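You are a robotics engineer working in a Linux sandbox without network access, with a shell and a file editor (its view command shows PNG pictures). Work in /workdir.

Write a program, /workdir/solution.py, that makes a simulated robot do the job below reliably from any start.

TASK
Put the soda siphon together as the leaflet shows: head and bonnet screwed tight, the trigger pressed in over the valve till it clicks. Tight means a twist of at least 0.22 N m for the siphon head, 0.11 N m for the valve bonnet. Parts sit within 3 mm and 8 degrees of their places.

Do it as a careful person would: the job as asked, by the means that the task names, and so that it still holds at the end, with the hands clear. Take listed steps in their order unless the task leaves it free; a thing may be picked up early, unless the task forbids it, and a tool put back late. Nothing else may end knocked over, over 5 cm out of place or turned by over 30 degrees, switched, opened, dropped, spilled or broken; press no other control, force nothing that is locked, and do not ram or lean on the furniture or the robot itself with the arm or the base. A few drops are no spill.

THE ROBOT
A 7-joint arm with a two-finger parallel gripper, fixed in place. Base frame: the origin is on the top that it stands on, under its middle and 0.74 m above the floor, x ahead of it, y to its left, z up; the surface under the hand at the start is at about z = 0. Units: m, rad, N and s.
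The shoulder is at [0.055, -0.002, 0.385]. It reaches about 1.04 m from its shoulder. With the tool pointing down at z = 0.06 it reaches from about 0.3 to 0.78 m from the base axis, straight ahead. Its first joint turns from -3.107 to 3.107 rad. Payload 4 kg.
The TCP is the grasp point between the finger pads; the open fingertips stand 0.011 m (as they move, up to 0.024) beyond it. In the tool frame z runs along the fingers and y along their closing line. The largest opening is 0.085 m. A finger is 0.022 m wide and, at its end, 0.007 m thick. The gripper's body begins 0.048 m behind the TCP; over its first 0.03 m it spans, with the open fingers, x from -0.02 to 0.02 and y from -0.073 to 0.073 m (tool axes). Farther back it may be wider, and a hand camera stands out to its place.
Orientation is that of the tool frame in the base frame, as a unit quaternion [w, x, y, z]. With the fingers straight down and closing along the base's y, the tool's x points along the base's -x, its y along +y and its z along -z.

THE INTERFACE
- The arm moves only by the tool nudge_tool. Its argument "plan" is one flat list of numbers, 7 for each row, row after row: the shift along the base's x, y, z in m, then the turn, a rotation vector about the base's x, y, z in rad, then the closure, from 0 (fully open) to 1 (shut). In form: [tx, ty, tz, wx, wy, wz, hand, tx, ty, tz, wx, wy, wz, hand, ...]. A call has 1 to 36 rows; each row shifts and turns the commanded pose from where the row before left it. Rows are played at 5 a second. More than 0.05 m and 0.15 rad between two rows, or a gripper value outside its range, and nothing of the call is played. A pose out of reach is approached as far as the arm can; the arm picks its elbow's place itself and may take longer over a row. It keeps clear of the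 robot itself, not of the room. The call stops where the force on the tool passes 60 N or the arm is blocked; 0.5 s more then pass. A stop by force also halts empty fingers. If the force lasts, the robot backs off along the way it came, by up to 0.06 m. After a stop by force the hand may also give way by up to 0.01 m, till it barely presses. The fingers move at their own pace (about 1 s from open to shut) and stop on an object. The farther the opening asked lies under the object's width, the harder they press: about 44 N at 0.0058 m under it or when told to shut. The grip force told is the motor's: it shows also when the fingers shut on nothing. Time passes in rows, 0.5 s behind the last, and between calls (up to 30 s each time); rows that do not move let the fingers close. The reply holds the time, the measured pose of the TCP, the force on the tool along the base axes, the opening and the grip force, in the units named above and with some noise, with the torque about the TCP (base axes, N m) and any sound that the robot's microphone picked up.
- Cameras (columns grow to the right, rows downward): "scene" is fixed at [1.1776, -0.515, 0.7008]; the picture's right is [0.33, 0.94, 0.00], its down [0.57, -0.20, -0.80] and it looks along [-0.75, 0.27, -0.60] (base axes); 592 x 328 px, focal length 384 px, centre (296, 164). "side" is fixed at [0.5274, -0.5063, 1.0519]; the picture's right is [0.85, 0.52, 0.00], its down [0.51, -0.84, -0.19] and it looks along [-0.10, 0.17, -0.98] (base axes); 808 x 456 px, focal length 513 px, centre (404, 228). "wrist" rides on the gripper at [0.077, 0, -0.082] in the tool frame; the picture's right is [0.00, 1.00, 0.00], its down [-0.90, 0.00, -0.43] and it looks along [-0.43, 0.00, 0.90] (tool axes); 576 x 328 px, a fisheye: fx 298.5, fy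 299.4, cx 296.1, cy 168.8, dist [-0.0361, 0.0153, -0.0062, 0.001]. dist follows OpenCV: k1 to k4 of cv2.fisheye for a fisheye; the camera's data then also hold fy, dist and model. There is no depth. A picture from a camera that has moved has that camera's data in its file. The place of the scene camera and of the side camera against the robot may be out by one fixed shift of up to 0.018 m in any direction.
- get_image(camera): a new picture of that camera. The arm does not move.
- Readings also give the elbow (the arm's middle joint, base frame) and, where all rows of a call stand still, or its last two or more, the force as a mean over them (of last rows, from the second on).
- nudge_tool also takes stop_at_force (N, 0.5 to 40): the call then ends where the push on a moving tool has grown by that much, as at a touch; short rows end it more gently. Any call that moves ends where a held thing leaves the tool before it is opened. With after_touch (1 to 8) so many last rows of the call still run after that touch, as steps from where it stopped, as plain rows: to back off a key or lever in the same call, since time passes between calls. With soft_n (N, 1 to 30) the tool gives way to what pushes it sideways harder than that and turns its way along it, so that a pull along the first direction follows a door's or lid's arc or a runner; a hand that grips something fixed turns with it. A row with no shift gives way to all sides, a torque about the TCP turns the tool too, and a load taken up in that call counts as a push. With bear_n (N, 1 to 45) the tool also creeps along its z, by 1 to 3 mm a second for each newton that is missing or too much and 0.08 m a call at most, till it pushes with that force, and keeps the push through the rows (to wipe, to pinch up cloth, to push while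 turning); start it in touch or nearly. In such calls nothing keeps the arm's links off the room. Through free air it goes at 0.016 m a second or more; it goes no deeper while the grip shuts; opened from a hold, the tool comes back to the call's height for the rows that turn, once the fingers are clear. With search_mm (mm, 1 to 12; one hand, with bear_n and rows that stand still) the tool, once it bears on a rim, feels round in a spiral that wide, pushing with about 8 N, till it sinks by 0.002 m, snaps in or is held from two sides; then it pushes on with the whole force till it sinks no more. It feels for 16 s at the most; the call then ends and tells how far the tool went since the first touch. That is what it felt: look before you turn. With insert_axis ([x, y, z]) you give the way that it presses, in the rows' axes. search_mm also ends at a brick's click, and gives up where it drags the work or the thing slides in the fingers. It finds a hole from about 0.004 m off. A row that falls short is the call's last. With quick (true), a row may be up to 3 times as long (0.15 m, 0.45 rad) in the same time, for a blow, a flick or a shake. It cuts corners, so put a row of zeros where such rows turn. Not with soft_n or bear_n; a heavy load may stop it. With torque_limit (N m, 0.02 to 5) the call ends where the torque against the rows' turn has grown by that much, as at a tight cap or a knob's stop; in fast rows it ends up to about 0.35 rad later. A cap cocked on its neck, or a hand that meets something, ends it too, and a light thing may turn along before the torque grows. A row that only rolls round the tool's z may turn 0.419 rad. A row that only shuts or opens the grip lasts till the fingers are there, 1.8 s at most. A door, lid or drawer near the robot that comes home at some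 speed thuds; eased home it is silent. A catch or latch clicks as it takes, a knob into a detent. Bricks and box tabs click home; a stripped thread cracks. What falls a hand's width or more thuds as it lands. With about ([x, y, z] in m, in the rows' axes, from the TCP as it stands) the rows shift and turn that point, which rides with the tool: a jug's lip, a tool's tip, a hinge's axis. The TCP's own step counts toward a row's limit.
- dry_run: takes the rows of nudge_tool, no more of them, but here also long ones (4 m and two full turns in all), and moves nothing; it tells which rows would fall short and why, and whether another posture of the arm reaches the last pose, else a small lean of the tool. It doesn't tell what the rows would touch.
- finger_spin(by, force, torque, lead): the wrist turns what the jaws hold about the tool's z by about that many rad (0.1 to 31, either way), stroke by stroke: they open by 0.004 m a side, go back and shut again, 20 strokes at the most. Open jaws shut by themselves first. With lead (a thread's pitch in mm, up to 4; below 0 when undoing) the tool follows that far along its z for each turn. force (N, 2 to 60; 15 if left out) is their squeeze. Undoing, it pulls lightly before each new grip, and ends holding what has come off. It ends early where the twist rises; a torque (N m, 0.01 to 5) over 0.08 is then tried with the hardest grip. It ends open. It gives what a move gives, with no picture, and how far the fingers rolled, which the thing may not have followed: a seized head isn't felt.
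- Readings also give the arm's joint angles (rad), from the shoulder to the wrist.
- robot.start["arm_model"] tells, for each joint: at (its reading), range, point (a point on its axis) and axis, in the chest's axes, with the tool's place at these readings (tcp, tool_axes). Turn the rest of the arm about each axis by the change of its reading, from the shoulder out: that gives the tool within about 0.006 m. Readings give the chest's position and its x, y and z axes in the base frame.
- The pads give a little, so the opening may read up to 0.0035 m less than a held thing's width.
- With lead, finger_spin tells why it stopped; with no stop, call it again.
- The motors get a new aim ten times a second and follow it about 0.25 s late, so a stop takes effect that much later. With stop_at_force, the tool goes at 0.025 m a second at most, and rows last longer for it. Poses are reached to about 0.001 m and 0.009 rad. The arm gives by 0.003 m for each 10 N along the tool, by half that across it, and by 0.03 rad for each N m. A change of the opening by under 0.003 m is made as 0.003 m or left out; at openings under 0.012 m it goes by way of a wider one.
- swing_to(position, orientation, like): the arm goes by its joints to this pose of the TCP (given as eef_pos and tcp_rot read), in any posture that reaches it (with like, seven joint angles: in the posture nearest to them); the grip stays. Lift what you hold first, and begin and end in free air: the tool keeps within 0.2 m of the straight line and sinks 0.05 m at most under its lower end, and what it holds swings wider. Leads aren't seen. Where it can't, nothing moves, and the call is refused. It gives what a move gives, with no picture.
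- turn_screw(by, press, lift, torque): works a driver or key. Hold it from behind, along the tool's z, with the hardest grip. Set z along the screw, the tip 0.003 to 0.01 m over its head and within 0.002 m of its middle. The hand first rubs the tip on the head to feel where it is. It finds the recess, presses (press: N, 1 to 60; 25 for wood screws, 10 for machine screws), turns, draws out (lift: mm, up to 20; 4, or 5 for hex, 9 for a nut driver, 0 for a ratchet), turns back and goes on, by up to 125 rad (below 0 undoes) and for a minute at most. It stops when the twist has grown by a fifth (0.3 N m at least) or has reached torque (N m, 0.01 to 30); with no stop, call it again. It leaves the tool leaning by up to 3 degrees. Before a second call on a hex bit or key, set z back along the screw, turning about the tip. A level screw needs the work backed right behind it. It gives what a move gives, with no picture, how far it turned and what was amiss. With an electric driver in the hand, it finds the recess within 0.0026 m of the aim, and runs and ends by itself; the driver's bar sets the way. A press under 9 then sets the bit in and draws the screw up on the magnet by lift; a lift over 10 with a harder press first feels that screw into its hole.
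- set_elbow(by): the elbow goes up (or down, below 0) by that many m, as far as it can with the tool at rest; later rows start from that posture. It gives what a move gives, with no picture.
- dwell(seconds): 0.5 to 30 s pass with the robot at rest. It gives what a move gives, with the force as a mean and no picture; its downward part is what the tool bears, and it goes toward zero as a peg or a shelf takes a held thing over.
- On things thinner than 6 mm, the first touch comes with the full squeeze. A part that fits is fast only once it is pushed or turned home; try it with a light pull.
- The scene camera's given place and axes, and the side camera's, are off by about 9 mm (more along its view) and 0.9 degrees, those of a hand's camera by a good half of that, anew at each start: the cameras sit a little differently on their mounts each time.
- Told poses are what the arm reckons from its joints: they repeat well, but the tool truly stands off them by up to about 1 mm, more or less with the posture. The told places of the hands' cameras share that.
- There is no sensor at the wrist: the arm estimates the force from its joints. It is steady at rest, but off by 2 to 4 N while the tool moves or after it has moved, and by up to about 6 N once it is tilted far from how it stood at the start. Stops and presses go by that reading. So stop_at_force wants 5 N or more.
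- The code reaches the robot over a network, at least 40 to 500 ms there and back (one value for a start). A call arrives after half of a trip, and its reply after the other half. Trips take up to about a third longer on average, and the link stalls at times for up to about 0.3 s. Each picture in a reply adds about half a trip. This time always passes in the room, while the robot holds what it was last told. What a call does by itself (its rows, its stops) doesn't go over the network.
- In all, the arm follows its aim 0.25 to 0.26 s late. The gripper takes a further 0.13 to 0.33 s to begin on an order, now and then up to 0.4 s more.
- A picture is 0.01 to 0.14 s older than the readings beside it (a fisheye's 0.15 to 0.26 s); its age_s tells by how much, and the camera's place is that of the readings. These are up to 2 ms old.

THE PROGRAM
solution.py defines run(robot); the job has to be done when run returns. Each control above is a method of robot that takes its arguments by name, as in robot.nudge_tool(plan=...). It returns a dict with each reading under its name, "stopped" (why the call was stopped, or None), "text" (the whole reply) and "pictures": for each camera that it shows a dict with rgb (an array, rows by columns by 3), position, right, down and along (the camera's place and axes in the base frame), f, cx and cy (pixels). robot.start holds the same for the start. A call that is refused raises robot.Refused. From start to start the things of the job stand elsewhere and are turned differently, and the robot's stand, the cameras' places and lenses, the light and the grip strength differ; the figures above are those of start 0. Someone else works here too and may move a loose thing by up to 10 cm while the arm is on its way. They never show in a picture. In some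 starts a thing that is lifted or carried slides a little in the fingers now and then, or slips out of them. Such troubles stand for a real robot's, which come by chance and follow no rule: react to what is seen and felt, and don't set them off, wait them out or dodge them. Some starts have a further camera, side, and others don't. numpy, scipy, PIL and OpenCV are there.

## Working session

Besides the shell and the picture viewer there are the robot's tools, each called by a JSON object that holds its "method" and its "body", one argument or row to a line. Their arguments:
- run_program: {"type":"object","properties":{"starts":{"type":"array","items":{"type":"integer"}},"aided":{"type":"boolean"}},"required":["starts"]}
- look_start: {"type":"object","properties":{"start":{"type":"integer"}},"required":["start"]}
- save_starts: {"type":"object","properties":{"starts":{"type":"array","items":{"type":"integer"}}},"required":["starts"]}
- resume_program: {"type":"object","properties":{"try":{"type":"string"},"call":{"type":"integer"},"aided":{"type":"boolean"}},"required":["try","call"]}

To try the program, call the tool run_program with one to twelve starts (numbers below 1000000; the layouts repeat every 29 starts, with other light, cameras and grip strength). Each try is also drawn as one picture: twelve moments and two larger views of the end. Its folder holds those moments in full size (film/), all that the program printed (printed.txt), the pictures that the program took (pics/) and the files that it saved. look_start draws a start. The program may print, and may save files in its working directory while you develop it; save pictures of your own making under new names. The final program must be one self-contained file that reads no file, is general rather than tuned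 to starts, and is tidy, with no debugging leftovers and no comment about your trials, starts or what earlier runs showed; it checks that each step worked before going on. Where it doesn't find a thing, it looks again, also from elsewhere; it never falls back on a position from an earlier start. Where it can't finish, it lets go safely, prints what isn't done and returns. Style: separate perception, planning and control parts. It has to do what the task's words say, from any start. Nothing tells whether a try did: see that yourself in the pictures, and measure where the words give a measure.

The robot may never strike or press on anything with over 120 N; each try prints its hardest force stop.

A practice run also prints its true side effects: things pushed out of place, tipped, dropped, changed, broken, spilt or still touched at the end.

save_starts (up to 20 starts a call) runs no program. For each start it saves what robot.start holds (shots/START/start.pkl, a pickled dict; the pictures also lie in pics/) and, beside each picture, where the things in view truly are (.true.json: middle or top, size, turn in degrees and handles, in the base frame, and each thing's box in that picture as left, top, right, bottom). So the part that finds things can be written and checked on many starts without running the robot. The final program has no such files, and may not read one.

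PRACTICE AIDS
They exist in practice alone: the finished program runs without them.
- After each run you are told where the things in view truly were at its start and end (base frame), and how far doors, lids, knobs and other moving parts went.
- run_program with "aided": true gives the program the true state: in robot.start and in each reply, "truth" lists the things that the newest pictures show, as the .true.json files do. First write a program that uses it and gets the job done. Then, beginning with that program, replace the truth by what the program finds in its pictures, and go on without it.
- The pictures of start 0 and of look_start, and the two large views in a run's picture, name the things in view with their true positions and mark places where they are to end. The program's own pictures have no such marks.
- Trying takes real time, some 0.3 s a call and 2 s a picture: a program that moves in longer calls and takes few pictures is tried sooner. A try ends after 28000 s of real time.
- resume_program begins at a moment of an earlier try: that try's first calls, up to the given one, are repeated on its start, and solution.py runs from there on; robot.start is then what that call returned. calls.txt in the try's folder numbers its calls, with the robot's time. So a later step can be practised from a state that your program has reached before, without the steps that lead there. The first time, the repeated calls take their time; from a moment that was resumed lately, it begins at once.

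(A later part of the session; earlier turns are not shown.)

```bash
cd /workdir && cat src/c1_vision.py src/b_models.py
```

```text
# ----------------------------------------------------------------------------------------------
# Perception
# ----------------------------------------------------------------------------------------------

# Each colour's middle and spread against the table's: red over green, blue over green, lightness (logs).
COLOURS = {"table": ((0, 0, -0.08), (0.013, 0.05, 0.22)),
           "wood": ((0.15, 0.04, -0.33), (0.03, 0.06, 0.25)),
           "brass": ((0.01, -0.5, -0.45), (0.06, 0.15, 0.4)),
           "steel": ((0.02, 0.33, -0.35), (0.025, 0.1, 0.35)),
           "black": ((0.03, 0.32, -1.15), (0.035, 0.13, 0.3)),
           "white": ((0.025, 0.32, -0.05), (0.025, 0.08, 0.25)),
           "paper": ((0.02, 0.37, 0.05), (0.02, 0.06, 0.25)),
           "red": ((0.7, 0.22, -0.85), (0.12, 0.08, 0.25)),
           "blue": ((-0.34, 0.6, -0.67), (0.13, 0.13, 0.35)),
           "brown": ((0.25, 0.26, -1.1), (0.08, 0.12, 0.4))}


class View:
    """A picture and its camera. A hand camera's view also knows where the fingers were."""

    def __init__(self, picture, mount=None, fingers=None):
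        self.rgb = picture["rgb"]
        self.focal = np.array([picture["f"], picture.get("fy", picture["f"])])
        self.centre = np.array([picture["cx"], picture["cy"]])
        self.bend = picture.get("dist")
        u, _, vt = np.linalg.svd(np.column_stack([picture["right"], picture["down"], picture["along"]]))
        self.told = pose(u @ vt, picture["position"])
        self.fingers, self._evidence = fingers, {}
        self.set_mount(np.eye(4) if mount is None else mount)

    def set_mount(self, mount):
        """The mount is how the camera truly sits, seen from where it is told to be."""
        self.pose = self.told @ mount
        self.eye = self.pose[:3, 3]

    def _stretch(self, angle):
        return np.polyval([*self.bend[::-1], 1], angle ** 2)

    def project(self, points):
        local = (np.asarray(points) - self.eye) @ self.pose[:3, :3]
        if self.bend is None:
            return local[..., :2] / np.maximum(local[..., 2:], 1e-6) * self.focal + self.centre
        off_axis = np.hypot(local[..., 0], local[..., 1]) + 1e-12
        angle = np.minimum(np.arctan2(off_axis, local[..., 2]), 1.5)
        return local[..., :2] * (angle * self._stretch(angle) / off_axis)[..., None] * self.focal + self.centre

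    def rays(self, pixels):
        flat = (np.asarray(pixels, float) - self.centre) / self.focal
        radius = np.linalg.norm(flat, axis=-1, keepdims=True) + 1e-12
        angle = np.arctan(radius) if self.bend is None else radius
        for _ in range(0 if self.bend is None else 5):
            angle = radius / self._stretch(angle)
        return np.concatenate([flat * np.sin(angle) / radius, np.cos(angle)], axis=-1) @ self.pose[:3, :3].T

    def on_plane(self, pixels, height):
        rays = self.rays(pixels)
        return self.eye + rays * (height - self.eye[2]) / np.minimum(rays[..., 2:], -1e-3)

    def pixel_size(self, point):
        return np.linalg.norm(point - self.eye) / self.focal[0]

    def sample(self, image, pixels, interpolation=cv2.INTER_LINEAR):
        """An image's values at a 2-D array of pixel places; zero outside."""
        places = np.clip(pixels, -50, 2000).astype(np.float32)
        return cv2.remap(image, places[..., 0], places[..., 1], interpolation)

    def silhouette(self, solids, T, mask=None):
        mask = np.zeros(self.rgb.shape[:2], np.uint8) if mask is None else mask
        for solid in solids:
            corners = np.round(8 * np.clip(self.project(apply(T, solid.corners)), -2000, 2000)).astype(np.int32)
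            cv2.fillConvexPoly(mask, cv2.convexHull(corners), 1, shift=3)
        return mask

    @cached_property
    def in_frame(self):
        """Where the picture shows anything: off its border and inside a fisheye's circle."""
        rows, columns = np.indices(self.rgb.shape[:2])
        inside = np.zeros(rows.shape, bool)
        inside[4:-4, 4:-4] = True
        return inside & ((self.bend is None) | (np.hypot(columns - self.centre[0], rows - self.centre[1]) < 300))

    @cached_property
    def unblocked(self):
        """Where the picture shows the room and not the fingers."""
        if self.fingers is None:
            return self.in_frame.astype(np.uint8)
        fingers = cv2.dilate(self.silhouette(self.fingers.shape.solids, self.fingers.pose), np.ones((3, 3), np.uint8))
        return (self.in_frame & (fingers == 0)).astype(np.uint8)

    @cached_property
    def smooth(self):
        return cv2.GaussianBlur(np.sqrt(self.rgb.astype(np.float32) / 255), (0, 0), 0.6)

    def shows(self, points):
        return self.sample(self.unblocked, self.project(points)[None], cv2.INTER_NEAREST)[0] > 0

    @cached_property
    def hues(self):
        """The picture's colours against the table's, which is its commonest yellow."""
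        logs = np.log(cv2.GaussianBlur(self.rgb.astype(np.float32), (0, 0), 0.8) + 10)
        blue = logs[..., 2] - logs[..., 1]
        hues = np.dstack([logs[..., 0] - logs[..., 1] + 0.3 * blue, blue, logs[..., 1]])
        yellow = hues[(np.abs(hues[..., 0]) < 0.17) & (blue < -0.2) & (blue > -0.75) & (hues[..., 2] > 4.3)]
        table = np.array([-0.02, -0.45, 5.2], np.float32)
        if len(yellow) > 500:
            counts, bins = np.histogram(yellow[:, 0], 34)
            table = np.median(yellow[np.abs(yellow[:, 0] - bins[counts.argmax()]) < 0.03], axis=0)
        hues -= table
        hues[..., 0] -= 0.3 * np.minimum(hues[..., 1] + 0.6, 0)
        hues[..., 1] = np.maximum(hues[..., 1], -0.6)
        return hues

    def likelihood(self, colour):
        middle, spread = np.float32(COLOURS[colour])
        return -2.5 * np.log1p(np.square((self.hues - middle) / spread) / 4).sum(axis=2) - np.log(spread).sum()

    def evidence(self, colour):
        """For each pixel, from -1 to 1: whether it has this colour rather than a top's or some other."""
        if colour not in self._evidence:
            rivals = [self.likelihood(other) for other in ("table", "wood") if other != colour]
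            evidence = np.tanh((self.likelihood(colour) - np.maximum(np.max(rivals, axis=0), 0.5)) / 2)
            if colour in ("brass", "steel", "white", "paper"):
                glare = (self.rgb[..., :2].min(axis=2) > 245) & (rivals[0] < 3)
                evidence[glare] = np.maximum(evidence[glare], 0.3)
            self._evidence[colour] = evidence
        return self._evidence[colour]


class Edges:
    """A model's edges in a view, matched to the nearest edges of the picture."""

    def __init__(self, view, thing, reach, screens=()):
        """The reach is in pixels. Screens are other things that may stand in front."""
        T = thing.pose
        step = max(1 * MM, 2.5 * view.pixel_size(thing.middle))
        points, along = thing.shape.outline(apply(inverse(T), view.eye), step)
        points, along = apply(T, points), along @ T[:3, :3].T
        if len(points):
            seen = view.shows(points)
            for screen in screens:
                seen &= ~screen.hides(points, view.eye)
            points, along = points[seen], along[seen]
        self.points = points
        self.offsets, self.weights, self.gradients = np.zeros(0), np.zeros(0), np.zeros((0, 3))
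        if len(points):
            self._match(view, along, reach)

    def _match(self, view, along, reach):
        pixels = view.project(self.points)
        across = unit(view.project(self.points + 0.1 * MM * along) - pixels)[:, ::-1] * [1, -1]
        tries = np.arange(-3 * reach - 1, 3 * reach + 1.01, 0.5)
        one, other = (view.sample(view.smooth, pixels[:, None] + (tries[:, None] + side) * across[:, None],
                                  cv2.INTER_CUBIC) for side in (0.7, -0.7))
        contrast = np.linalg.norm(one - other, axis=2)
        peak = np.zeros(contrast.shape, bool)
        peak[:, 1:-1] = (contrast[:, 1:-1] >= contrast[:, :-2]) & (contrast[:, 1:-1] > contrast[:, 2:])
        merit = peak * contrast ** 2 / (contrast ** 2 + 0.05 ** 2) * np.exp(-0.5 * (tries / reach) ** 2)
        row, best = np.arange(len(pixels)), merit.argmax(axis=1).clip(1, len(tries) - 2)
        before, at, after = (contrast[row, best + k] for k in (-1, 0, 1))
        between = np.clip((before - after) / np.minimum(before - 2 * at + after, -1e-6), -1, 1)
        self.offsets, self.weights = tries[best] + 0.25 * between, merit[row, best]
        # How far, in pixels, an edge moves across itself for each metre that its point moves.
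        self.gradients = np.stack([np.sum((view.project(self.points + 1e-5 * axis) - pixels) * across, axis=1)
                                   for axis in (X, Y, Z)], axis=1) / 1e-5

    def jacobian(self, about):
        """How the edges move with a shift of the model and a turn about a point."""
        return np.hstack([self.gradients, np.cross(self.points - about, self.gradients)])


def nudged(T, step, about):
    return shift(step[:3]) @ turned(T, step[3:], about)


def fit(thing, views, spread, reaches, screens=(), frame=None):
    """The thing, moved so that its edges meet those in the views.

    The spread tells how far its pose may be off: three shifts and three turns, in the frame
    if one is given, else along the base's axes and about the thing's middle.
    """
    frame = shift(thing.middle) if frame is None else frame
    basis, about = np.kron(np.eye(2), frame[:3, :3]) * spread, frame[:3, 3]
    moved, so_far = thing, np.zeros(6)
    for reach in reaches:
        found = [Edges(view, moved, reach, screens) for view in views]
        J = np.vstack([edges.jacobian(about + basis[:3] @ so_far) for edges in found]) @ basis
        offsets = np.concatenate([edges.offsets for edges in found])
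        weights = np.concatenate([edges.weights / max(1, edges.weights.sum() / 40) for edges in found]) / reach ** 2
        so_far += np.linalg.solve(J.T @ (J * weights[:, None]) + np.eye(6), J.T @ (weights * offsets) - so_far)
        moved = Thing(thing.shape, nudged(thing.pose, basis @ so_far, about), thing.slack)
    return moved


def edge_match(thing, views, screens=()):
    """From 0 to 1: how well the views bear out the thing's edges."""
    weights = np.concatenate([Edges(view, thing, 1, screens).weights for view in views])
    return weights.sum() / (len(weights) + 3)


def outline_contrast(shape, T, poses, view):
    """From 0 to 1, for each of some poses near T: how much of the shape's outline runs along edges of a view."""
    points, along = shape.outline(apply(inverse(T), view.eye), max(1 * MM, shape.radius / 20))
    seen = view.shows(apply(T, points))
    if not seen.any():
        return np.zeros(len(poses))
    pixels, ahead = (view.project(ends[seen] @ np.swapaxes(poses[:, :3, :3], 1, 2) + poses[:, None, :3, 3])
                     for ends in (points, points + 0.1 * MM * along))
    across = unit(ahead - pixels)[..., ::-1] * [1.5, -1.5]
    contrast = np.linalg.norm(view.sample(view.smooth, pixels + across) - view.sample(view.smooth, pixels - across), axis=2)
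    shown = view.sample(view.unblocked, pixels, cv2.INTER_NEAREST)
    edginess = shown * contrast ** 2 / (contrast ** 2 + 0.08 ** 2)
    return edginess.sum(axis=1) / (0.8 * shown.sum(axis=1) + 0.2 * seen.sum() + 3)


def calibrate(things, views, mount, reaches):
    """Finds how the hand camera sits, and moves some things that stand on the table to their true places."""
    spread = np.concatenate([[6 * MM] * 3 + [0.012] * 3] + [[0.01, 0.01, 0, 0, 0, 0.1]] * len(things))
    for reach in reaches:
        normal, pull = np.zeros((len(spread), len(spread))), np.zeros(len(spread))
        for view in views:
            view.set_mount(mount)
            for k, thing in enumerate(things, 1):
                edges = Edges(view, thing, reach, [other for other in things if other is not thing])
                J = np.zeros((len(edges.points), len(spread)))
                J[:, :6] = -edges.jacobian(view.eye) @ np.kron(np.eye(2), view.pose[:3, :3])
                J[:, 6 * k:6 * k + 6] = edges.jacobian(thing.middle)
                weights = edges.weights / max(1, edges.weights.sum() / 40) / reach ** 2
                normal += J.T @ (J * weights[:, None])
                pull += J.T @ (weights * edges.offsets)
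        pull[:6] -= np.r_[mount[:3, 3], rotvec_between(np.eye(4), mount)] / spread[:6] ** 2
        step = spread * np.linalg.solve(normal * np.outer(spread, spread) + np.eye(len(spread)), spread * pull)
        mount = mount @ nudged(np.eye(4), step[:6], np.zeros(3))
        for k, thing in enumerate(things, 1):
            thing.pose = nudged(thing.pose, step[6 * k:6 * k + 6], thing.middle)
    for view in views:
        view.set_mount(mount)
    return mount


# ----------------------------------------------------------------------------------------------
# Models of the hand, the parts and the fixtures
# ----------------------------------------------------------------------------------------------

FULL_OPENING = 85 * MM
PAD_WIDTH, PAD_LENGTH = 22 * MM, 37.5 * MM


def fingertip(width):
    """How far the fingertips stand beyond the TCP at this opening."""
    return sqrt(0.0571 ** 2 - (width / 2 - 0.0049) ** 2) - 0.0324


def finger_blocks(narrow, wide):
    """Limits (mm, tool frame) of what the finger on the +y side sweeps between two openings."""
    inner, outer = narrow / 2 / MM, wide / 2 / MM
    far, near = fingertip(narrow) / MM, fingertip(wide) / MM
    return [(-11, 11, inner, outer + 7, near - 38, far),
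            (-8, 8, inner + 7, outer + 12.5, near - 38, far - 7),
            (-14, 14, inner, outer + 20, near - 50, far - 34),
            (-20, 20, min(inner, 8), outer + 31, -78, far - 46)]


def finger_shape(width):
    """The two fingers as the hand camera sees them."""
    limits = finger_blocks(width, width)
    return Shape([block(x0, x1, side * y0, side * y1, z0, z1, "black")
                  for x0, x1, y0, y1, z0, z1 in limits for side in (1, -1)])


HAND_BODY = [(-30, 30, -43, 43, -105, -48), (-40, 40, -40, 40, -155, -90), (-56, 0, -17, 17, -124, -82),
             (35, 102, -30, 30, -125, -72), (0, 83, -48, 48, -168, -120), (-46, 46, -46, 46, -310, -150)]


@lru_cache(maxsize=64)
def hand_boxes(narrow, wide):
    """Middles and half sizes of boxes, in the tool frame, that hold the whole hand."""
    finger = finger_blocks(narrow, wide)
    mirrored = [(x0, x1, -y1, -y0, z0, z1) for x0, x1, y0, y1, z0, z1 in finger]
    limits = np.reshape(finger + mirrored + HAND_BODY, (-1, 3, 2)) * MM
    return limits.mean(axis=2), np.diff(limits, axis=2)[..., 0] / 2


TUBE = Shape([drum(0, 101, 5, "white"), lathe([(101, 5), (106, 7.4), (115, 7.4)], "white"),
              drum(115, 118, 13.5, "white"), drum(118, 131.5, 6.35, "white")])
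SEAL = Shape([drum(0, 4.6, 13.5, "red")], [round_mouth(4.6, 6.7), round_mouth(0, 6.7, -1)])
HEAD = Shape([lathe([(0, 21), (20.2, 21), (30.9, 15.7)], "steel"), drum(30.9, 47.6, 15.7, "steel"),
              drum(47.6, 58, 10, "steel"), rod([10, 0, 37.3], [44.8, 0, 37.3], 3.4, "steel"),
              rod([44.8, 0, 37.3], [58.8, 0, 20.1], 3.4, "steel"), block(-39.2, -12, -7, 7, 31, 35, "steel"),
              block(-39.2, -24.4, -7.4, 7.4, 35, 48, "steel")],
             [round_mouth(0, 16.1, -1), round_mouth(58, 6.9), square_mouth(48, 5, -31.8)])
STEM = Shape([drum(0, 6.6, 6.2, "black"), drum(6.6, 45.5, 3.2, "brass")], spacing=2 * MM)
SPRING = Shape([drum(0, 23.4, 5.8, "steel")], spacing=2 * MM)
BONNET = Shape([drum(0, 21.8, 16.1, "brass")], [round_mouth(21.8, 3.7), round_mouth(0, 10, -1)], spacing=1.5 * MM)
TRIGGER = Shape([block(-3.8, 3.8, -3.6, 3.6, 0, 46.1, "black"), block(-8.8, 38.4, -6.5, 6.5, 46.1, 54.4, "black"),
                 slab([(-8.9, 54.7), (-4.8, 48.1), (-43.1, 24.7), (-47.2, 31.3)], 6.5, "black")], spacing=2 * MM)

BOTTLE = Shape([lathe([(8, 42.3), (100.3, 42.3), (119.3, 36.7), (129.8, 27), (136.4, 15.5)], "blue"),
                drum(136.4, 155, 15, "steel")], [round_mouth(155, 8)], spacing=5 * MM)
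HOLDER = Shape([block(-58.5, 58.5, -58.5, 58.5, 0, 14, "brown")], [square_mouth(14, 46.2)], spacing=4 * MM)
TUBE_BOARD = Shape([block(-89.7, 89.7, -44.6, 44.6, 0, 12, "wood"), drum(12, 72, 13.8, "wood", x=-60),
                    drum(12, 24, 9.2, "wood"), drum(24, 31, 5.4, "wood"), drum(12, 19.5, 12, "wood", x=60)],
                   [round_mouth(72, 8, x=-60), round_mouth(19.5, 7, x=60)], spacing=4 * MM)
PIN_BOARD = Shape([block(-84.6, 84.6, -44.6, 44.6, 0, 12, "wood"), drum(12, 23, 2.8, "wood", x=-55),
                   block(15.6, 34.4, -9.4, 9.4, 12, 34, "wood")], [square_mouth(34, 5, 25)], spacing=4 * MM)
LEAFLET = Shape([Solid([[(x, -94, 0), (x, 49.5, 268), (x, 92, 0)] for x in (-210.7, 210.7)], "paper")],
                spacing=12 * MM)
STAND = Shape([block(-140, 90, -90, 260, 0, 100, "black"), drum(100, 420, 60, "white", x=60)], spacing=15 * MM)
HAND_CAMERA = pose(axes_along([-0.43, 0, 0.903], Y), [0.078, 0, -0.0817])


@dataclass(eq=False)
class Hold:
    """A stretch of a part that the fingers may pinch. It runs along the z axis of its frame; sizes in m."""
    width: float            # across the grip
    low: float              # the fingers keep above this
    high: float
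    squeeze: float          # the opening asked to hold it
    opening: float          # the opening at which the fingers come
    sides: int = 24         # from how many sides the hand may come
    frame: np.ndarray = field(default_factory=lambda: np.eye(4))
    cost: float = 0
    overhung: bool = False  # whether some of the part juts out over it

    @property
    def loose(self):
        """The opening at which the fingers let go and leave."""
        return 1.15 * self.width + 3 * MM


@dataclass(eq=False)
class Part:
    """A loose part. The heights are those of its origin on the siphon's axis, in m."""
    name: str
    shape: Shape
    entry: float            # where it would first touch if it came down askew
    highest: float          # from where it can be pressed or screwed home
    release: float          # where the fingers let it go
    seat: float             # where it ends
    rests: list             # its own directions that may point up when it lies on a top
    holds: list
    is_round: bool = True
    reversible: bool = False


def mm(*lengths):
    return [length * MM for length in lengths]


HEAD_BODY = Hold(*mm(31.4, 34, 47.6, 0, 42), sides=2, cost=0.3)
PARTS = {part.name: part for part in [
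    Part("tube", TUBE, *mm(155, 43, 40, 40), [(0, 1, 0.076)], [Hold(*mm(12.7, 119.5, 131.5, 6, 36))]),
    Part("seal", SEAL, *mm(172, 175, 164, 158), [Z, Y], [Hold(*mm(27, -1, 4.6, 24, 45))], reversible=True),
    Part("head", HEAD, *mm(158, 152.5, 149, 143),
         [(-0.24, 0.957, -0.165), (-0.24, -0.957, -0.165), (0.13, 0.975, -0.185), (0.13, -0.975, -0.185), Z, -Z,
          (0.865, 0, 0.5)], [Hold(*mm(42, 1, 20, 33, 56), overhung=True), HEAD_BODY], is_round=False),
    Part("stem", STEM, *mm(201, 180, 177, 177), [Z, (0, 1, -0.075)], [Hold(*mm(6.6, 27.5, 45.5, 0, 24))]),
    Part("spring", SPRING, *mm(223, 187, 191, 184), [Z, Y], [Hold(*mm(12.5, 12, 23.4, 10, 30))], reversible=True),
    Part("bonnet", BONNET, *mm(223, 199, 195, 192), [Z, -Z, Y], [Hold(*mm(32, 4, 21.8, 24, 50))]),
    Part("trigger", TRIGGER, *mm(191, 188.5, 179, 179), [Y, -Y, -Z, (0.5, 0, -0.865), (0.535, 0, 0.845)],
         [Hold(*mm(8, 13.2, 44, 0, 16), sides=2, frame=turn(Z, pi / 2)),
          Hold(*mm(8.3, 12, 38, 0, 20), sides=2, frame=shift(0, 0, 50.2 * MM) @ turn(Y, pi / 2) @ turn(Z, pi / 2),
               cost=1.0)], is_round=False)]}
TRIGGER_SOCKET = -32.1 * MM * X

FIXTURES = {"bottle": BOTTLE, "holder": HOLDER, "leaflet": LEAFLET, "tube board": TUBE_BOARD, "pin board": PIN_BOARD}
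BOARDS = ("pin board", "tube board")
BOARD_TOP = 12 * MM
BOARD_SEATS = {"tube": shift(-60 * MM, 0, BOARD_TOP), "seal": shift(0, 0, 24 * MM)}
```

```bash
cd /workdir && cat tmp/v.py dev/logs.py dev/trace.py; ls runs | tail -20
```

```text
import sys; sys.path[:0]=['dev','tmp']
from logs import *
# usage: v.py RUN name:index ...   (overlay of the world's thing, or raw:index)
L=rlog(sys.argv[1]); ims=[]
for a in sys.argv[2:]:
    n,i=a.split(':'); e=L[int(i)] if i[0]!='c' else min(L,key=lambda e:abs(e['call']-int(i[1:])))
    if n=='raw': ims.append(raw(e)); continue
    w=world_of(e); t=w.things.get(n) or Thing(ALL[n],e['tool']@inverse(e['grip'][1]))
    ims.append(label(overlay(e['view'],[t],size=328,half=max(.025,1.2*t.shape.radius)),'%d c%d %s'%(e['i'],e['call'],e['tag'])))
H=328; rows=[[]]
for im in ims:
    if sum(x.shape[1] for x in rows[-1])+im.shape[1]>1750: rows.append([])
    rows[-1].append(im)
W=max(sum(x.shape[1] for x in r) for r in rows)
cv2.imwrite('tmp/m1.png',np.vstack([np.hstack(r+[np.zeros((H,W-sum(x.shape[1] for x in r),3),np.uint8)]) for r in rows]))
import sys,glob,pickle,json,time,os,copy; sys.path[:0]=['/workdir/tmp','/workdir/dev']
from data import *
ALL={**{n:p.shape for n,p in PARTS.items()},**FIXTURES,'stand':STAND}
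def rlog(run):
    L=pickle.load(open(glob.glob(f'/workdir/runs/{run}*/log.pkl')[0],'rb'))
    m=L[-1]['mount']
    for i,e in enumerate(L):
        e['i']=i; e['view']=View(e['pic'],m if e['cam']=='wrist' else None,Thing(finger_shape(e['width']),e['tool']) if e['cam']=='wrist' else None)
    return L
def world_of(e):
    w=World(); w.unknown_below=0; w.things={n:Thing(ALL[n],T,s) for n,(T,s) in e['things'].items()}; return w
def label(im,t):
    cv2.putText(im,t,(3,14),0,0.45,(0,0,0),3); cv2.putText(im,t,(3,14),0,0.45,(255,255,255),1); return im
def raw(e): return label(e['pic']['rgb'][...,::-1].copy(),'%d c%d %s'%(e['i'],e['call'],e['tag']))


# ---- development tracing (not part of the final program) ----
import pickle, time, traceback
_N={'dip tube':'tube','neck seal':'seal','siphon head':'head','valve stem':'stem','valve spring':'spring','valve bonnet':'bonnet','siphon trigger':'trigger','siphon bottle':'bottle','leaflet':'leaflet'}
_LOG=[]; _TRUTH={}; _J=[None]; _TAG=['']; _CALLS=[0]; _OUT=[]; _FULL=[]
np.set_printoptions(precision=1,suppress=True,linewidth=200)
def _p(*a): _OUT.append(' '.join(map(str,('[%d %ds]'%(_CALLS[0],_J[0].arm.reading['clock']),*a))))
class _Robot:
    def __init__(s,r): s._r=r; s.start=r.start; s.Refused=r.Refused
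    def __getattr__(s,n):
        f=getattr(s._r,n)
        def g(**k):
            try: r=f(**k)
            except s._r.Refused as e: _p('REFUSED',n,str(e)[:10],'moved',np.round(k.get('like',[]),2).tolist(),'from',_J[0].arm.joints.round(2).tolist()); raise
            _CALLS[0]+=1
            if n=='get_image':
                T={_N.get(t['name'],t['name']):t for t in r.get('truth') or []}
                _TRUTH.update({m:dict(t,at=len(_LOG)) for m,t in T.items()}); j=_J[0]
                _LOG.append(dict(pic=r['pictures'][k['camera']],cam=k['camera'],tool=j.arm.pose,q=j.arm.joints,width=j.arm.width,T=T,tag=_TAG[0],call=_CALLS[0],mount=j.lookout.mount,wall=j.world.wall,bench=j.lookout.bench,outline=j.world.table.outline,
                    things={m:(t.pose.copy(),t.slack) for m,t in j.world.things.items()},grip=j.arm.grip and (j.arm.grip.part.name,j.arm.grip.tool)))
            else:
                extra=[l[:110] for l in r['text'].split('\n') if l.startswith(('heard','stopped','fingers rolled','the tool went'))]
                opts={a:b for a,b in k.items() if a not in('plan','position','orientation','like','insert_axis')}
                _FULL.append(dict(call=_CALLS[0],n=n,k=k,tag=_TAG[0],r={a:b for a,b in r.items() if a not in('pictures','truth')}))
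                if extra or (opts and 'stop_at_force' not in opts):
                    _J[0].arm.reading=r; _p('   ',_TAG[0],n[:5],','.join('%s=%s'%(a[:6],b) for a,b in opts.items()),np.array(r['eef_pos'])*1000,'F',r['contact_force'],'tz',r['wrist_torque'][2],'w%.1f'%(r['width']*1000),[e.split(';')[0].replace('the force on the tool changed by as much as was asked','force').replace('the torque grew by the amount asked','torque') for e in extra])
            return r
        return g
def _err(name,T):
    t=_TRUTH.get(name)
    if not t: return ''
    sh=PARTS[name].shape if name in PARTS else FIXTURES[name]
    return 'err%s tilt %.0f/%d%s%s'%((apply(T,sh.middle)-t['centre'])*1000,np.degrees(tilt_of(T)),t['tilt'],' yaw %.0f/%d'%(np.degrees(yaw_of(T)),t['yaw']) if name in('head','trigger') else '','' if t['at']==len(_LOG)-1 else ' (old)')
def _wrap(cls,name,show=None):
    f=getattr(cls,name)
    def g(self,*a,**k):
        old=_TAG[0]; _TAG[0]=name+(':'+a[0].name if a and isinstance(a[0],Part) else ''); t0=time.process_time()
        try: r=f(self,*a,**k)
        except Setback as e:
            if not getattr(e,'told',0): _p('SETBACK in',name,e); e.told=1
            raise
        finally: _TAG[0]=old
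        if show:
            m=show(self,r,*a,**k)
            if m: _p(name,m,*(['cpu %.0f'%(time.process_time()-t0)] if time.process_time()-t0>5 else []))
        return r
    setattr(cls,name,g)
_Q=[]
def _quality(self,thing,f=Clues.quality):
    _Q.append(f(self,thing)); return _Q[-1]
Clues.quality=_quality
_wrap(Lookout,'survey',lambda s,r:'mount %s %s missing %s'%(s.mount[:3,3]*1000,_err('bottle',s.world.things['bottle'].pose),[n for n in [*PARTS,*BOARDS] if n not in s.world.things]))
_wrap(Lookout,'note',lambda s,r,p,v,*a,**k:'%s q%.2f n%d %s'%(p.name,r,len(v),_err(p.name,s.world.things[p.name].pose) if p.name in s.world.things else '-') if len(v)<8 or r<1 else '')
_wrap(Lookout,'locate')
_wrap(Lookout,'confirm',lambda s,r,p:'q%.2f %s'%(_Q[-1],_err(p.name,r)))
def _held(s,r,v):
    a=s.arm; d=inverse(a.pose)@r.pose@a.grip.tool; c=(r.middle-apply(a.held,r.shape.middle))@a.pose[:3,:3]
    return '%s moved %s rot %s e%.2f %s'%(a.grip.part.name,c*1000,np.degrees(rotvec_between(np.eye(4),d)),edge_match(r,[v]),_err(a.grip.part.name,r.pose))
_wrap(Lookout,'held',_held)
_wrap(Lookout,'drift',lambda s,r,n,*a:'%s %s'%(n,r*1000))
_wrap(Lookout,'inspect')
_wrap(Lookout,'refit_head',lambda s,r,v:_err('head',s.world.things['head'].pose))
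def _sip(s,r,p,e,v):
    q=s.clues(p.name,p.shape,v,True).quality(r) if r else max(_Q[-3:])
    return '%s q%.2f '%(p.name,q)+('off %s %s'%((r.pose-e)[:3,3]*1000,_err(p.name,r.pose)) if r else 'NONE')
_wrap(Finder,'on_siphon',_sip)
_wrap(Job,'state_of',lambda s,r,p:'%s %s'%(p.name,r))
_wrap(Handler,'transfer',lambda s,r,p,*a,**k:'%s '%p.name+('a%.0f back%.0f up%.0f tilt%.0f g%.1f c%.1f'%(np.degrees(r.grip.style[0]),r.grip.style[1]*1e3,r.grip.style[2]*1e3,np.degrees(pi-tilt_of(r.source@r.grip.tool)),r.grip.cost,r.cost) if r else 'NONE'))
_wrap(Handler,'stopover',lambda s,r,p,*a:'up %s'%r.target[2,:3] if r else 'NONE')
_wrap(Fitter,'pick',lambda s,r,t:'w%.1f f%.0f'%(s.arm.width*1000,s.arm.reading['grip_force']))
_wrap(Fitter,'let_go'); _wrap(Mover,'go_straight',lambda s,r,*a:'REFUSED -> %s'%r); _wrap(Planner,'path',lambda s,r,*a:'' if r is not None else 'NONE')
_wrap(Fitter,'insert',lambda s,r,t,*a:'z%.1f'%(s.world.things[t.grip.part.name].pose[2,3]*1000))
_wrap(Fastener,'aim_head',lambda s,r,a:'by %.0f'%np.degrees(a)); _wrap(Fastener,'screw_head',lambda s,r:'wanted %.0f'%np.degrees(wrap(s.head_start-s.HEAD_LEAD)))
for _n in ('press_seal','screw_bonnet','press_trigger'): _wrap(Fastener,_n)
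for _n in ('bring','put_aside'): _wrap(Job,_n)
_wrap(Fitter,'is_fast',lambda s,r:str(r)); _wrap(Fitter,'lay_down')
_init=Job.__init__
def _newinit(self,robot): _J[0]=self; _init(self,robot)
Job.__init__=_newinit
_run=run
def run(robot):
    try: _run(_Robot(robot))
    except Exception: print(traceback.format_exc()[-1200:])
    finally:
        pickle.dump(_LOG,open('log.pkl','wb')); pickle.dump((_FULL,{a:b for a,b in robot.start.items() if a!='pictures'}),open('calls.pkl','wb')); open('trace.txt','w').write('\n'.join(_OUT)+'\n')
029_start3
029_start4
029_start5
029_start6
030_start1
030_start10
030_start11
030_start12
030_start2
030_start4
030_start7
030_start9
031_start13
031_start14
031_start15
031_start16
031_start17
031_start18
031_start19
031_start7
```

```bash
cd /workdir && grep -n "on_siphon head\|state_of head\|screw_head\|SETBACK" runs/031_start17/trace.txt | head -30; echo; grep -n "on_siphon head\|state_of head\|screw_head\|SETBACK" runs/031_start18/trace.txt | head -30; echo;  grep -n "on_siphon head\|state_of head\|screw_head\|SETBACK" runs/031_start19/trace.txt | head -30; python tmp/v.py 031_start17 raw:c184 raw:c186 head:c184 head:c186 raw:c188 raw:c190
```

```text
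36:[126 281s] on_siphon head q0.99 off [-0.7  0.3  5.9] err[-0.2  0.5  0.2] tilt 1/0 yaw 110/111
37:[126 281s] state_of head set on
40:[136 308s]     screw_head nudge bear_n=6,torque=0.45 [ 500.6 -190.1  205.1] F [1.2, 0.5, 4.8] tz 0.17 w32.0 []
41:[143 322s]     screw_head nudge bear_n=6,torque=0.45 [ 499.9 -189.6  204.8] F [1.5, 0.1, 5.3] tz 0.07 w32.0 []
42:[150 338s]     screw_head nudge bear_n=6,torque=0.45 [ 499.6 -190.   203.3] F [-0.6, 1.2, 6.2] tz 0.0 w32.0 []
43:[157 355s]     screw_head nudge bear_n=6,torque=0.45 [ 499.4 -190.2  202.8] F [-2.1, -1.2, 5.4] tz 0.18 w32.0 []
44:[164 370s]     screw_head nudge bear_n=6,torque=0.45 [ 499.4 -189.9  202. ] F [2.1, -0.2, 6.0] tz 0.02 w32.0 []
45:[171 386s]     screw_head nudge bear_n=6,torque=0.45 [ 499.2 -190.6  200.1] F [0.2, 0.3, 6.0] tz 0.21 w32.0 []
46:[178 401s]     screw_head nudge bear_n=6,torque=0.45 [ 499.5 -189.7  198.6] F [0.4, 0.6, 1.7] tz -0.05 w31.3 ['stopped in row 14: torque']
47:[179 405s]     screw_head nudge torque=0.6 [ 499.6 -189.3  198.4] F [0.0, 0.4, -0.6] tz 0.1 w32.0 ['stopped in row 12: torque']
48:[181 408s] screw_head wanted 150
49:[186 417s] on_siphon head q0.22 NONE
50:[190 433s] on_siphon head q0.27 NONE cpu 8
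51:[190 433s] state_of head loose cpu 12
69:[269 621s] SETBACK in locate it wasn't found
85:[343 785s] SETBACK in locate it wasn't found

30:[123 263s] on_siphon head q0.63 off [-0.2  0.2  5.5] err[ 0.3  0.1 -0.3] tilt 1/0 yaw 142/141
31:[123 263s] state_of head set on
32:[129 282s]     screw_head nudge bear_n=6,torque=0.45 [ 399.8 -240.7  205.1] F [-2.5, 0.7, 4.8] tz 0.17 w31.9 []
33:[136 298s]     screw_head nudge bear_n=6,torque=0.45 [ 399.7 -240.7  204.1] F [-4.2, -0.6, 8.2] tz 0.11 w31.9 []
34:[143 315s]     screw_head nudge bear_n=6,torque=0.45 [ 399.7 -240.6  203.4] F [0.0, -1.4, 4.2] tz 0.19 w31.9 []
35:[150 332s]     screw_head nudge bear_n=6,torque=0.45 [ 400.1 -240.5  202.2] F [-2.4, 2.0, 5.4] tz 0.25 w31.9 []
36:[157 348s]     screw_head nudge bear_n=6,torque=0.45 [ 399.7 -241.1  200.9] F [-4.2, -0.6, 6.4] tz 0.02 w31.9 []
37:[164 364s]     screw_head nudge bear_n=6,torque=0.45 [ 399.4 -240.8  199.7] F [-3.1, -0.2, 5.6] tz 0.19 w31.9 []
38:[171 380s]     screw_head nudge bear_n=6,torque=0.45 [ 399.8 -240.5  199.2] F [-0.2, -0.1, -0.6] tz 0.18 w30.9 ['stopped in row 17: torque']
39:[172 386s]     screw_head nudge torque=0.6 [ 400.2 -238.8  199. ] F [-1.9, 1.8, -0.4] tz 0.79 w31.9 ['stopped in row 16: torque']
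40:[174 389s] screw_head wanted 120
41:[180 399s] on_siphon head q0.19 NONE
42:[185 420s] on_siphon head q0.29 NONE cpu 7
43:[185 420s] state_of head loose cpu 12
70:[268 648s] SETBACK in locate it wasn't found
71:[273 659s] on_siphon head q0.67 off [ 0.5 -0.4 -1.1] err[ 14.4 -17.7  -1.1] tilt 0/0 yaw -46/127
72:[273 659s] state_of head home
73:[278 671s]     screw_head nudge bear_n=6,torque=0.45 [ 400.7 -243.1  198.2] F [0.0, 0.3, -0.4] tz 0.08 w31.3 ['stopped in row 5: torque']
74:[279 672s]     screw_head nudge torque=0.6 [ 400.5 -243.   198.1] F [-1.6, 0.7, -0.5] tz 0.33 w31.5 ['stopped in row 3: torque']
75:[281 675s] screw_head wanted 120
76:[285 683s] on_siphon head q0.92 off [-0.7  0.1  0. ] err[-0.4 -0.3  0.2] tilt 1/0 yaw 123/123
77:[285 683s] state_of head home

31:[131 324s] on_siphon head q0.17 NONE
32:[136 346s] on_siphon head q0.82 off [-0.5  0.   5.7] err[-0.9  0.4 -0.3] tilt 0/0 yaw -129/-129 cpu 7
33:[136 346s] state_of head set on cpu 11
34:[142 369s]     screw_head nudge bear_n=6,torque=0.45 [451.3 254.9 204.9] F [0.3, -0.4, 5.4] tz 0.06 w32.0 []
35:[149 385s]     screw_head nudge bear_n=6,torque=0.45 [451.1 255.6 204.4] F [0.5, 0.4, 5.3] tz -0.04 w32.0 []
36:[156 401s]     screw_head nudge bear_n=6,torque=0.45 [451.3 255.1 203.1] F [-0.2, -1.0, 6.3] tz 0.11 w32.0 []
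37:[163 419s]     screw_head nudge bear_n=6,torque=0.45 [451.8 253.7 202.2] F [1.7, -1.5, 5.8] tz 0.09 w32.0 []
38:[170 436s]     screw_head nudge bear_n=6,torque=0.45 [451.6 254.5 201. ] F [-1.0, -1.2, 6.5] tz 0.42 w32.0 []
39:[177 453s]     screw_head nudge bear_n=6,torque=0.45 [451.6 255.  201.2] F [-0.2, -1.7, 5.2] tz 0.02 w32.0 []
40:[184 469s]     screw_head nudge bear_n=6,torque=0.45 [450.3 254.1 199.2] F [-1.8, 0.1, 2.4] tz 0.21 w31.2 ['stopped in row 14: torque']
41:[185 473s]     screw_head nudge torque=0.6 [449.9 254.4 199.1] F [-1.0, -0.7, 0.2] tz 0.16 w31.7 ['stopped in row 14: torque']
42:[187 476s] screw_head wanted -150
43:[191 485s] on_siphon head q0.20 NONE
44:[196 508s] on_siphon head q0.11 NONE cpu 6
45:[196 508s] state_of head loose cpu 10
65:[292 769s] SETBACK in locate it wasn't found
66:[297 781s] on_siphon head q0.57 off [-0.3 -0.3 -0.6] err[-0.4 -0.9 -0.5] tilt 1/0 yaw -136/-143
67:[297 781s] state_of head home
68:[302 798s]     screw_head nudge bear_n=6,torque=0.45 [451.6 254.5 199.7] F [1.1, -1.0, 0.6] tz 0.07 w32.0 ['stopped in row 2: torque']
69:[303 807s]     screw_head nudge torque=0.6 [451.  254.5 199.9] F [-0.3, 1.0, 0.6] tz 0.31 w31.7 []
70:[304 808s]     screw_head nudge bear_n=6,torque=0.45 [453.1 255.4 201.7] F [0.4, -1.6, 1.9] tz -0.28 w31.7 ['stopped in row 3: torque']
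71:[305 809s]     screw_head nudge torque=0.6 [452.3 255.4 201.6] F [0.3, -1.5, 0.0] tz 0.19 w31.7 ['stopped in row 5: torque']
72:[307 813s] screw_head wanted -150
73:[311 821s] on_siphon head q0.90 off [-0.4  0.2  0.4] err[-0.5 -0.1  0.5] tilt 1/0 yaw -152/-153
74:[311 821s] state_of head home
77:[335 865s] SETBACK in pick no free way was found
```

View /workdir/tmp/m1.png

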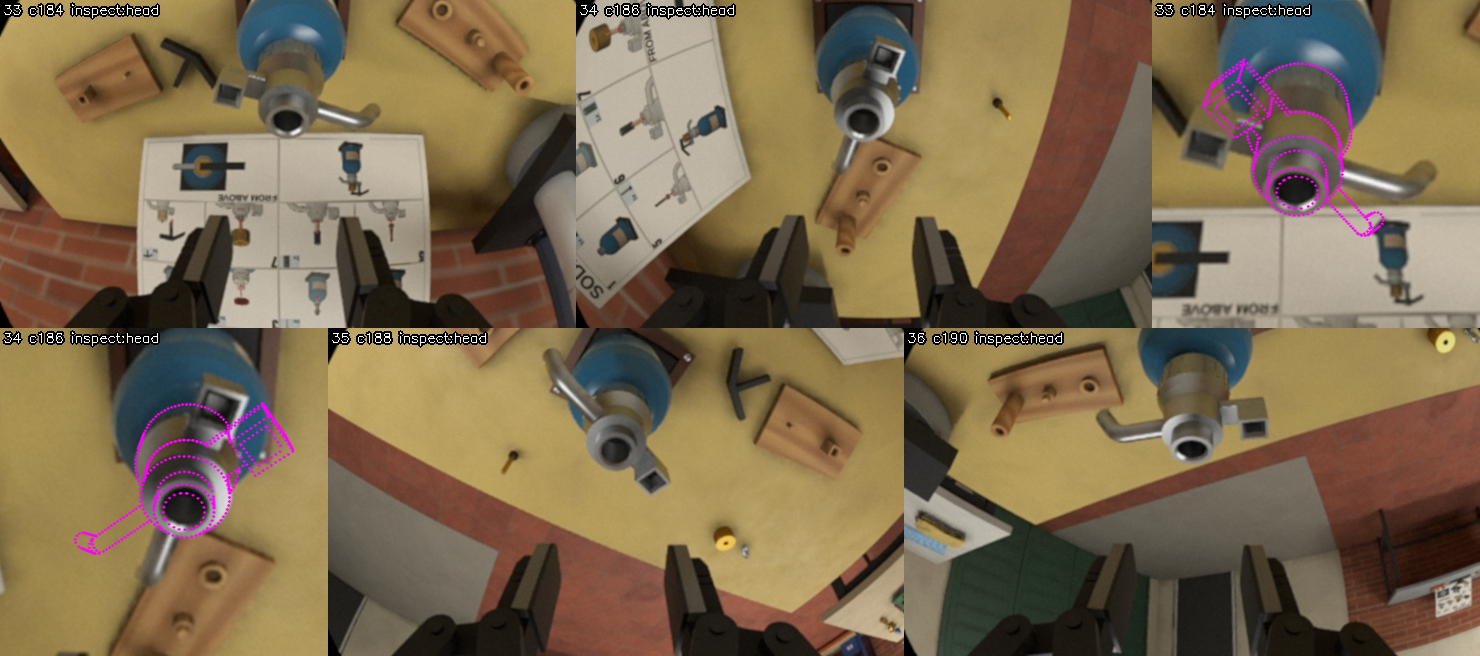

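```bash
cd /workdir && cat dev/data.py | head -80; cat src/a_geometry.py | sed -n 95,303p
```

```text
import sys,glob,pickle,json,time,os,copy; sys.path[:0]=['/workdir/tmp','/workdir/dev']
from sol import *; import sol
from mont import mont
import truth as TR
np.set_printoptions(precision=2,suppress=True,linewidth=200)
STARTS=[0,1,2,3,4,5,6,7,8,9,12,14,16,19]
NAMES={'dip tube':'tube','neck seal':'seal','siphon head':'head','valve stem':'stem','valve spring':'spring','valve bonnet':'bonnet','siphon trigger':'trigger','siphon bottle':'bottle','leaflet':'leaflet'}
def load(s,cal=True):
    L=pickle.load(open(glob.glob(f'/workdir/runs/02[56]_start{s}/log.pkl')[0],'rb'))
    M=pickle.load(open('/workdir/dev/mounts.pkl','rb')).get(s) if cal else None
    for e in L:
        e['view']=View(e['pic'],M['mount'] if M and e['cam']=='wrist' else None,Thing(finger_shape(e['width']),e['tool']) if e['cam']=='wrist' else None)
        e['T']={('board1' if t['size'][0]>0.175 else 'board2') if t['name']=='parts board' else NAMES[t['name']]:t for t in e['truth'] or []}
    return L,M
def alltruth(L):
    T={}
    for e in L[::-1]: T.update(e['T'])
    return T
def tpose(n,t,sh):
    d=radians; Rm=turn(Z,d(t['yaw']))
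    if n=='head' and t['tilt']>45: Rm=Rm@turn(Y,d(11))@turn(X,d(99.5))@turn(Z,-.045)
    elif t['tilt']>45: Rm=Rm@turn(X,d(t['tilt']))
    return shift(t['centre'])@Rm@shift(-sh.middle)
def overlay(view,things,mid=None,half=None,size=400,screens=(),draw=True):
    if mid is None: mid=things[0].middle
    if half is None: half=1.15*things[0].shape.radius
    z=mid-view.eye; d=np.linalg.norm(z); A=axes_along(z,view.pose[:3,0]); g=(np.arange(size)+.5)/size*2*half-half
    P=mid+g[None,:,None]*A[:,0]+g[:,None,None]*A[:,1]; im=view.sample(view.rgb,view.project(P),cv2.INTER_CUBIC)[...,::-1].copy()
    for t in things if draw else ():
        p,_=t.shape.outline(apply(inverse(t.pose),view.eye),half/40); p=apply(t.pose,p)
        for o in list(things)+list(screens):
            if o is not t and len(p): p=p[~o.hides(p,view.eye)]
        Q=(p-view.eye)@A; Q=Q[:,:2]/Q[:,2:]*d
        for x,y in (Q+half)/(2*half)*size-.5:
            if abs(x)<5000 and abs(y)<5000: cv2.circle(im,(int(x*8),int(y*8)),6,(255,0,255),-1,cv2.LINE_AA,3)
    return im
def mx(M): return np.r_[M[:3,3]*1000,rotvec_between(np.eye(4),M)*1000]
SH=dict(tube=TUBE,seal=SEAL,head=HEAD,stem=STEM,spring=SPRING,bonnet=BONNET,trigger=TRIGGER)
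FX=dict(bottle=BOTTLE,holder=HOLDER,board1=TUBE_BOARD,board2=PIN_BOARD,leaflet=LEAFLET)
def fixtures(M): return {n:Thing(sh,M[n]@(shift(0,.005,0) if n=='leaflet' else np.eye(4))) for n,sh in FX.items()}
FN={'board1':'tube board','board2':'pin board'}
def perr(n,A,B):
    sh=SH.get(n) or FX[n]; d=np.linalg.norm(apply(A,sh.middle)-apply(B,sh.middle))*1000
    if n in('head','trigger') or n in FX and n!='bottle': a=np.linalg.norm(rotvec_between(A,B))
    else:
        a=acos(np.clip(A[:3,2]@B[:3,2],-1,1))
        if n in('seal','spring'): a=min(a,pi-a)
    return d,np.degrees(a)
def yaw_of(T):
    return atan2(T[1, 0], T[0, 0])


def tilt_of(T):
    return acos(np.clip(T[2, 2], -1, 1))


def pointing_down(yaw):
    """The tool's axes with the fingers straight down and the camera toward this heading."""
    return turn(Z, yaw) @ turn(X, pi)


def distance(a, b):
    return float(np.linalg.norm(np.subtract(a, b)))


def separation(A, B):
    """How far apart two poses are; a turn counts by how far it moves a point 6 cm off."""
    return distance(A[:3, 3], B[:3, 3]) + 0.06 * np.linalg.norm(rotvec_between(A, B))


def circle(count):
    return np.arange(count) * 2 * pi / count


def segment_distance(points, a, b):
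    t = np.clip((points - a) @ (b - a) / ((b - a) @ (b - a) + 1e-12), 0, 1)
    return np.linalg.norm(points - a - t[:, None] * (b - a), axis=1)


class Solid:
    """A convex solid through two or more like polygons, drawn in mm."""

    def __init__(self, rings, colour):
        self.rings, self.colour = np.asarray(rings, float) * MM, colour
        self.vertices = v = self.rings.reshape(-1, 3)
        n, sides = self.rings.shape[1], len(v) - self.rings.shape[1]
        every = np.arange(len(v))
        following = every - every % n + (every + 1) % n
        i, j = every[:sides], following[:sides]
        caps = [np.cross(ring[n // 3] - ring[0], ring[2 * n // 3] - ring[0]) for ring in self.rings[[0, -1]]]
        normals = unit(np.vstack([np.cross(v[j + n] - v[i], v[i + n] - v[j]), *caps]))
        on_face = np.vstack([v[:sides], v[0], v[-1]])
        self.normals = normals * np.sign(np.sum(normals * (on_face - v.mean(0)), axis=1))[:, None]
        self.offsets = np.sum(self.normals * on_face, axis=1)
        # Each edge is its two vertices and its two faces.
        below, above = np.where(every < n, sides, every - n), np.where(every < sides, every, sides + 1)
        self.edges = np.vstack([np.c_[j, j + n, i, j], np.c_[every, following, below, above]])
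        self.sharp = np.sum(self.normals[self.edges[:, 2]] * self.normals[self.edges[:, 3]], axis=1) < 0.7

    @cached_property
    def corners(self):
        """The vertices, and points along the edges, which a fisheye draws bent."""
        starts, ends = self.vertices[self.edges[:, 0]], self.vertices[self.edges[:, 1]]
        long = np.linalg.norm(ends - starts, axis=1) > 25 * MM
        return np.vstack([self.vertices, *np.linspace(starts[long], ends[long], 9)[1:-1]])

    def span(self, origins, directions):
        """Where along each ray it enters and leaves the solid; a miss enters after it leaves."""
        rate = directions @ self.normals.T
        t = (self.offsets - 0.1 * MM - origins @ self.normals.T) / np.where(np.abs(rate) < 1e-12, 1e-12, rate)
        return np.where(rate < 0, t, -np.inf).max(axis=1), np.where(rate >= 0, t, np.inf).min(axis=1)

    def depth(self, points):
        """How far inside the solid each point lies; negative outside."""
        return (self.offsets - points @ self.normals.T).min(axis=1)

    def surface(self, spacing):
        """Points on the surface, about this far apart."""
        def between(p, q):
            return np.linspace(p, q, int(np.linalg.norm(q - p, axis=-1).max() / spacing) + 2)

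        rims = np.concatenate([between(self.rings[:, i - 1], self.rings[:, i]) for i in range(self.rings.shape[1])])
        middles = [np.broadcast_to(ring.mean(0), rims[:, 0].shape) for ring in self.rings[[0, -1]]]
        bands = [middles[0], *rims.swapaxes(0, 1), middles[1]]
        points = np.concatenate([between(p, q).reshape(-1, 3) for p, q in zip(bands, bands[1:])])
        return points[np.unique(np.round(points / (0.8 * spacing)), axis=0, return_index=True)[1]]


def unit_polygon(sides):
    """A polygon that is on average as wide as the unit circle."""
    return np.array([heading(a) for a in circle(sides)]) * (1 + 1.65 / sides ** 2)


def lathe(profile, colour, x=0):
    """A turned solid about an upright axis, from pairs of height and radius."""
    return Solid([radius * unit_polygon(24) + [x, 0, z] for z, radius in profile], colour)


def drum(z0, z1, radius, colour, x=0):
    return lathe([(z0, radius), (z1, radius)], colour, x)


def rod(start, end, radius, colour):
    rim = radius * unit_polygon(12) @ axes_along(np.subtract(end, start)).T
    return Solid([start + rim, end + rim], colour)


def block(x0, x1, y0, y1, z0, z1, colour):
    return Solid([[(x0, y0, z), (x1, y0, z), (x1, y1, z), (x0, y1, z)] for z in (z0, z1)], colour)


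def slab(profile, half_width, colour):
    """A convex profile in x and z, drawn out along y."""
    return Solid([[(x, y, z) for x, z in profile] for y in (-half_width, half_width)], colour)


def round_mouth(z, radius, facing=1, x=0):
    return (radius * unit_polygon(24) + [x, 0, z]) * MM, facing * Z


def square_mouth(z, half, x=0):
    return np.array([(x + u * half, v * half, z) for u, v in ((-1, -1), (1, -1), (1, 1), (-1, 1))]) * MM, Z


class Shape:
    """A thing's model: convex solids, and the outlines of the holes in their faces."""

    def __init__(self, solids, mouths=(), spacing=3 * MM):
        self.solids, self.mouths, self.spacing = list(solids), mouths, spacing
        self.vertices = np.vstack([solid.vertices for solid in solids])
        self.middle = (self.vertices.min(0) + self.vertices.max(0)) / 2
        self.half = np.ptp(self.vertices, axis=0) / 2
        self.radius = np.linalg.norm(self.vertices - self.middle, axis=1).max()

    @cached_property
    def points(self):
        points = np.vstack([solid.surface(self.spacing) for solid in self.solids])
        return points[np.max([solid.depth(points) for solid in self.solids], axis=0) < 0.5 * MM]

    @cached_property
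    def samples(self):
        """For each colour, a few evenly spread points a little under the surface."""
        chosen = [self.points[0]]
        gaps = np.full(len(self.points), np.inf)
        for _ in range(60):
            gaps = np.minimum(gaps, np.linalg.norm(self.points - chosen[-1], axis=1))
            chosen.append(self.points[gaps.argmax()])
        samples = {}
        for point in chosen:
            solid = max(self.solids, key=lambda solid: solid.depth(point[None])[0])
            inward = solid.vertices.mean(axis=0) - point
            samples.setdefault(solid.colour, []).append(point + 0.12 * inward + 1 * MM * unit(inward))
        return {colour: np.array(points) for colour, points in samples.items()}

    def resting(self, up):
        """Its pose on a level top, with this direction of its own pointing up and its bulk over the origin."""
        T = turned(np.eye(4), rotvec_onto(unit(up), Z))
        return shift(*-apply(T, self.points.mean(axis=0))[:2], -self.lowest(T)) @ T

    def hides(self, points, eye):
        """Which points the shape hides from the eye."""
        directions = unit(eye - points)
        hidden = np.zeros(len(points), bool)
        for solid in self.solids:
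            near, far = solid.span(points, directions)
            hidden |= (near < far) & (far > 0)
        return hidden

    def seen_edges(self, eye):
        """The ends of the edges that are turned to the eye: sharp ones, mouths and the silhouette."""
        starts, ends = [], []
        for solid in self.solids:
            facing = solid.normals @ eye > solid.offsets
            one, other = facing[solid.edges[:, 2]], facing[solid.edges[:, 3]]
            seen = solid.edges[(one != other) | (solid.sharp & one)]
            starts.append(solid.vertices[seen[:, 0]])
            ends.append(solid.vertices[seen[:, 1]])
        for rim, normal in self.mouths:
            if (eye - rim[0]) @ normal > 0:
                starts.append(rim)
                ends.append(np.roll(rim, 1, axis=0))
        return np.vstack(starts), np.vstack(ends)

    def outline(self, eye, step):
        """Points on the edges that the eye sees, and the edges' directions there."""
        starts, ends = self.seen_edges(eye)
        spans = ends - starts
        lengths = np.linalg.norm(spans, axis=1)
        marks = np.arange(step / 2, lengths.sum(), step)
        edge = np.searchsorted(np.cumsum(lengths), marks)
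        part = 1 - (np.cumsum(lengths)[edge] - marks) / lengths[edge]
        points = starts[edge] + part[:, None] * spans[edge]
        seen = ~self.hides(points, eye)
        return points[seen], unit(spans[edge])[seen]

    def lowest(self, T):
        return apply(T, self.vertices)[:, 2].min()


@dataclass
class Thing:
    """A shape at a pose, which may be off by the slack."""
    shape: Shape
    pose: np.ndarray
    slack: float = 1 * MM

    @property
    def middle(self):
        return apply(self.pose, self.shape.middle)

    def hides(self, points, eye):
        """Which points the thing hides from the eye."""
        sights = unit(points - eye)
        if not np.any(np.linalg.norm(np.cross(sights, self.middle - eye), axis=1) < self.shape.radius):
            return np.zeros(len(points), bool)
        back = inverse(self.pose)
        return self.shape.hides(apply(back, points), apply(back, eye))
```

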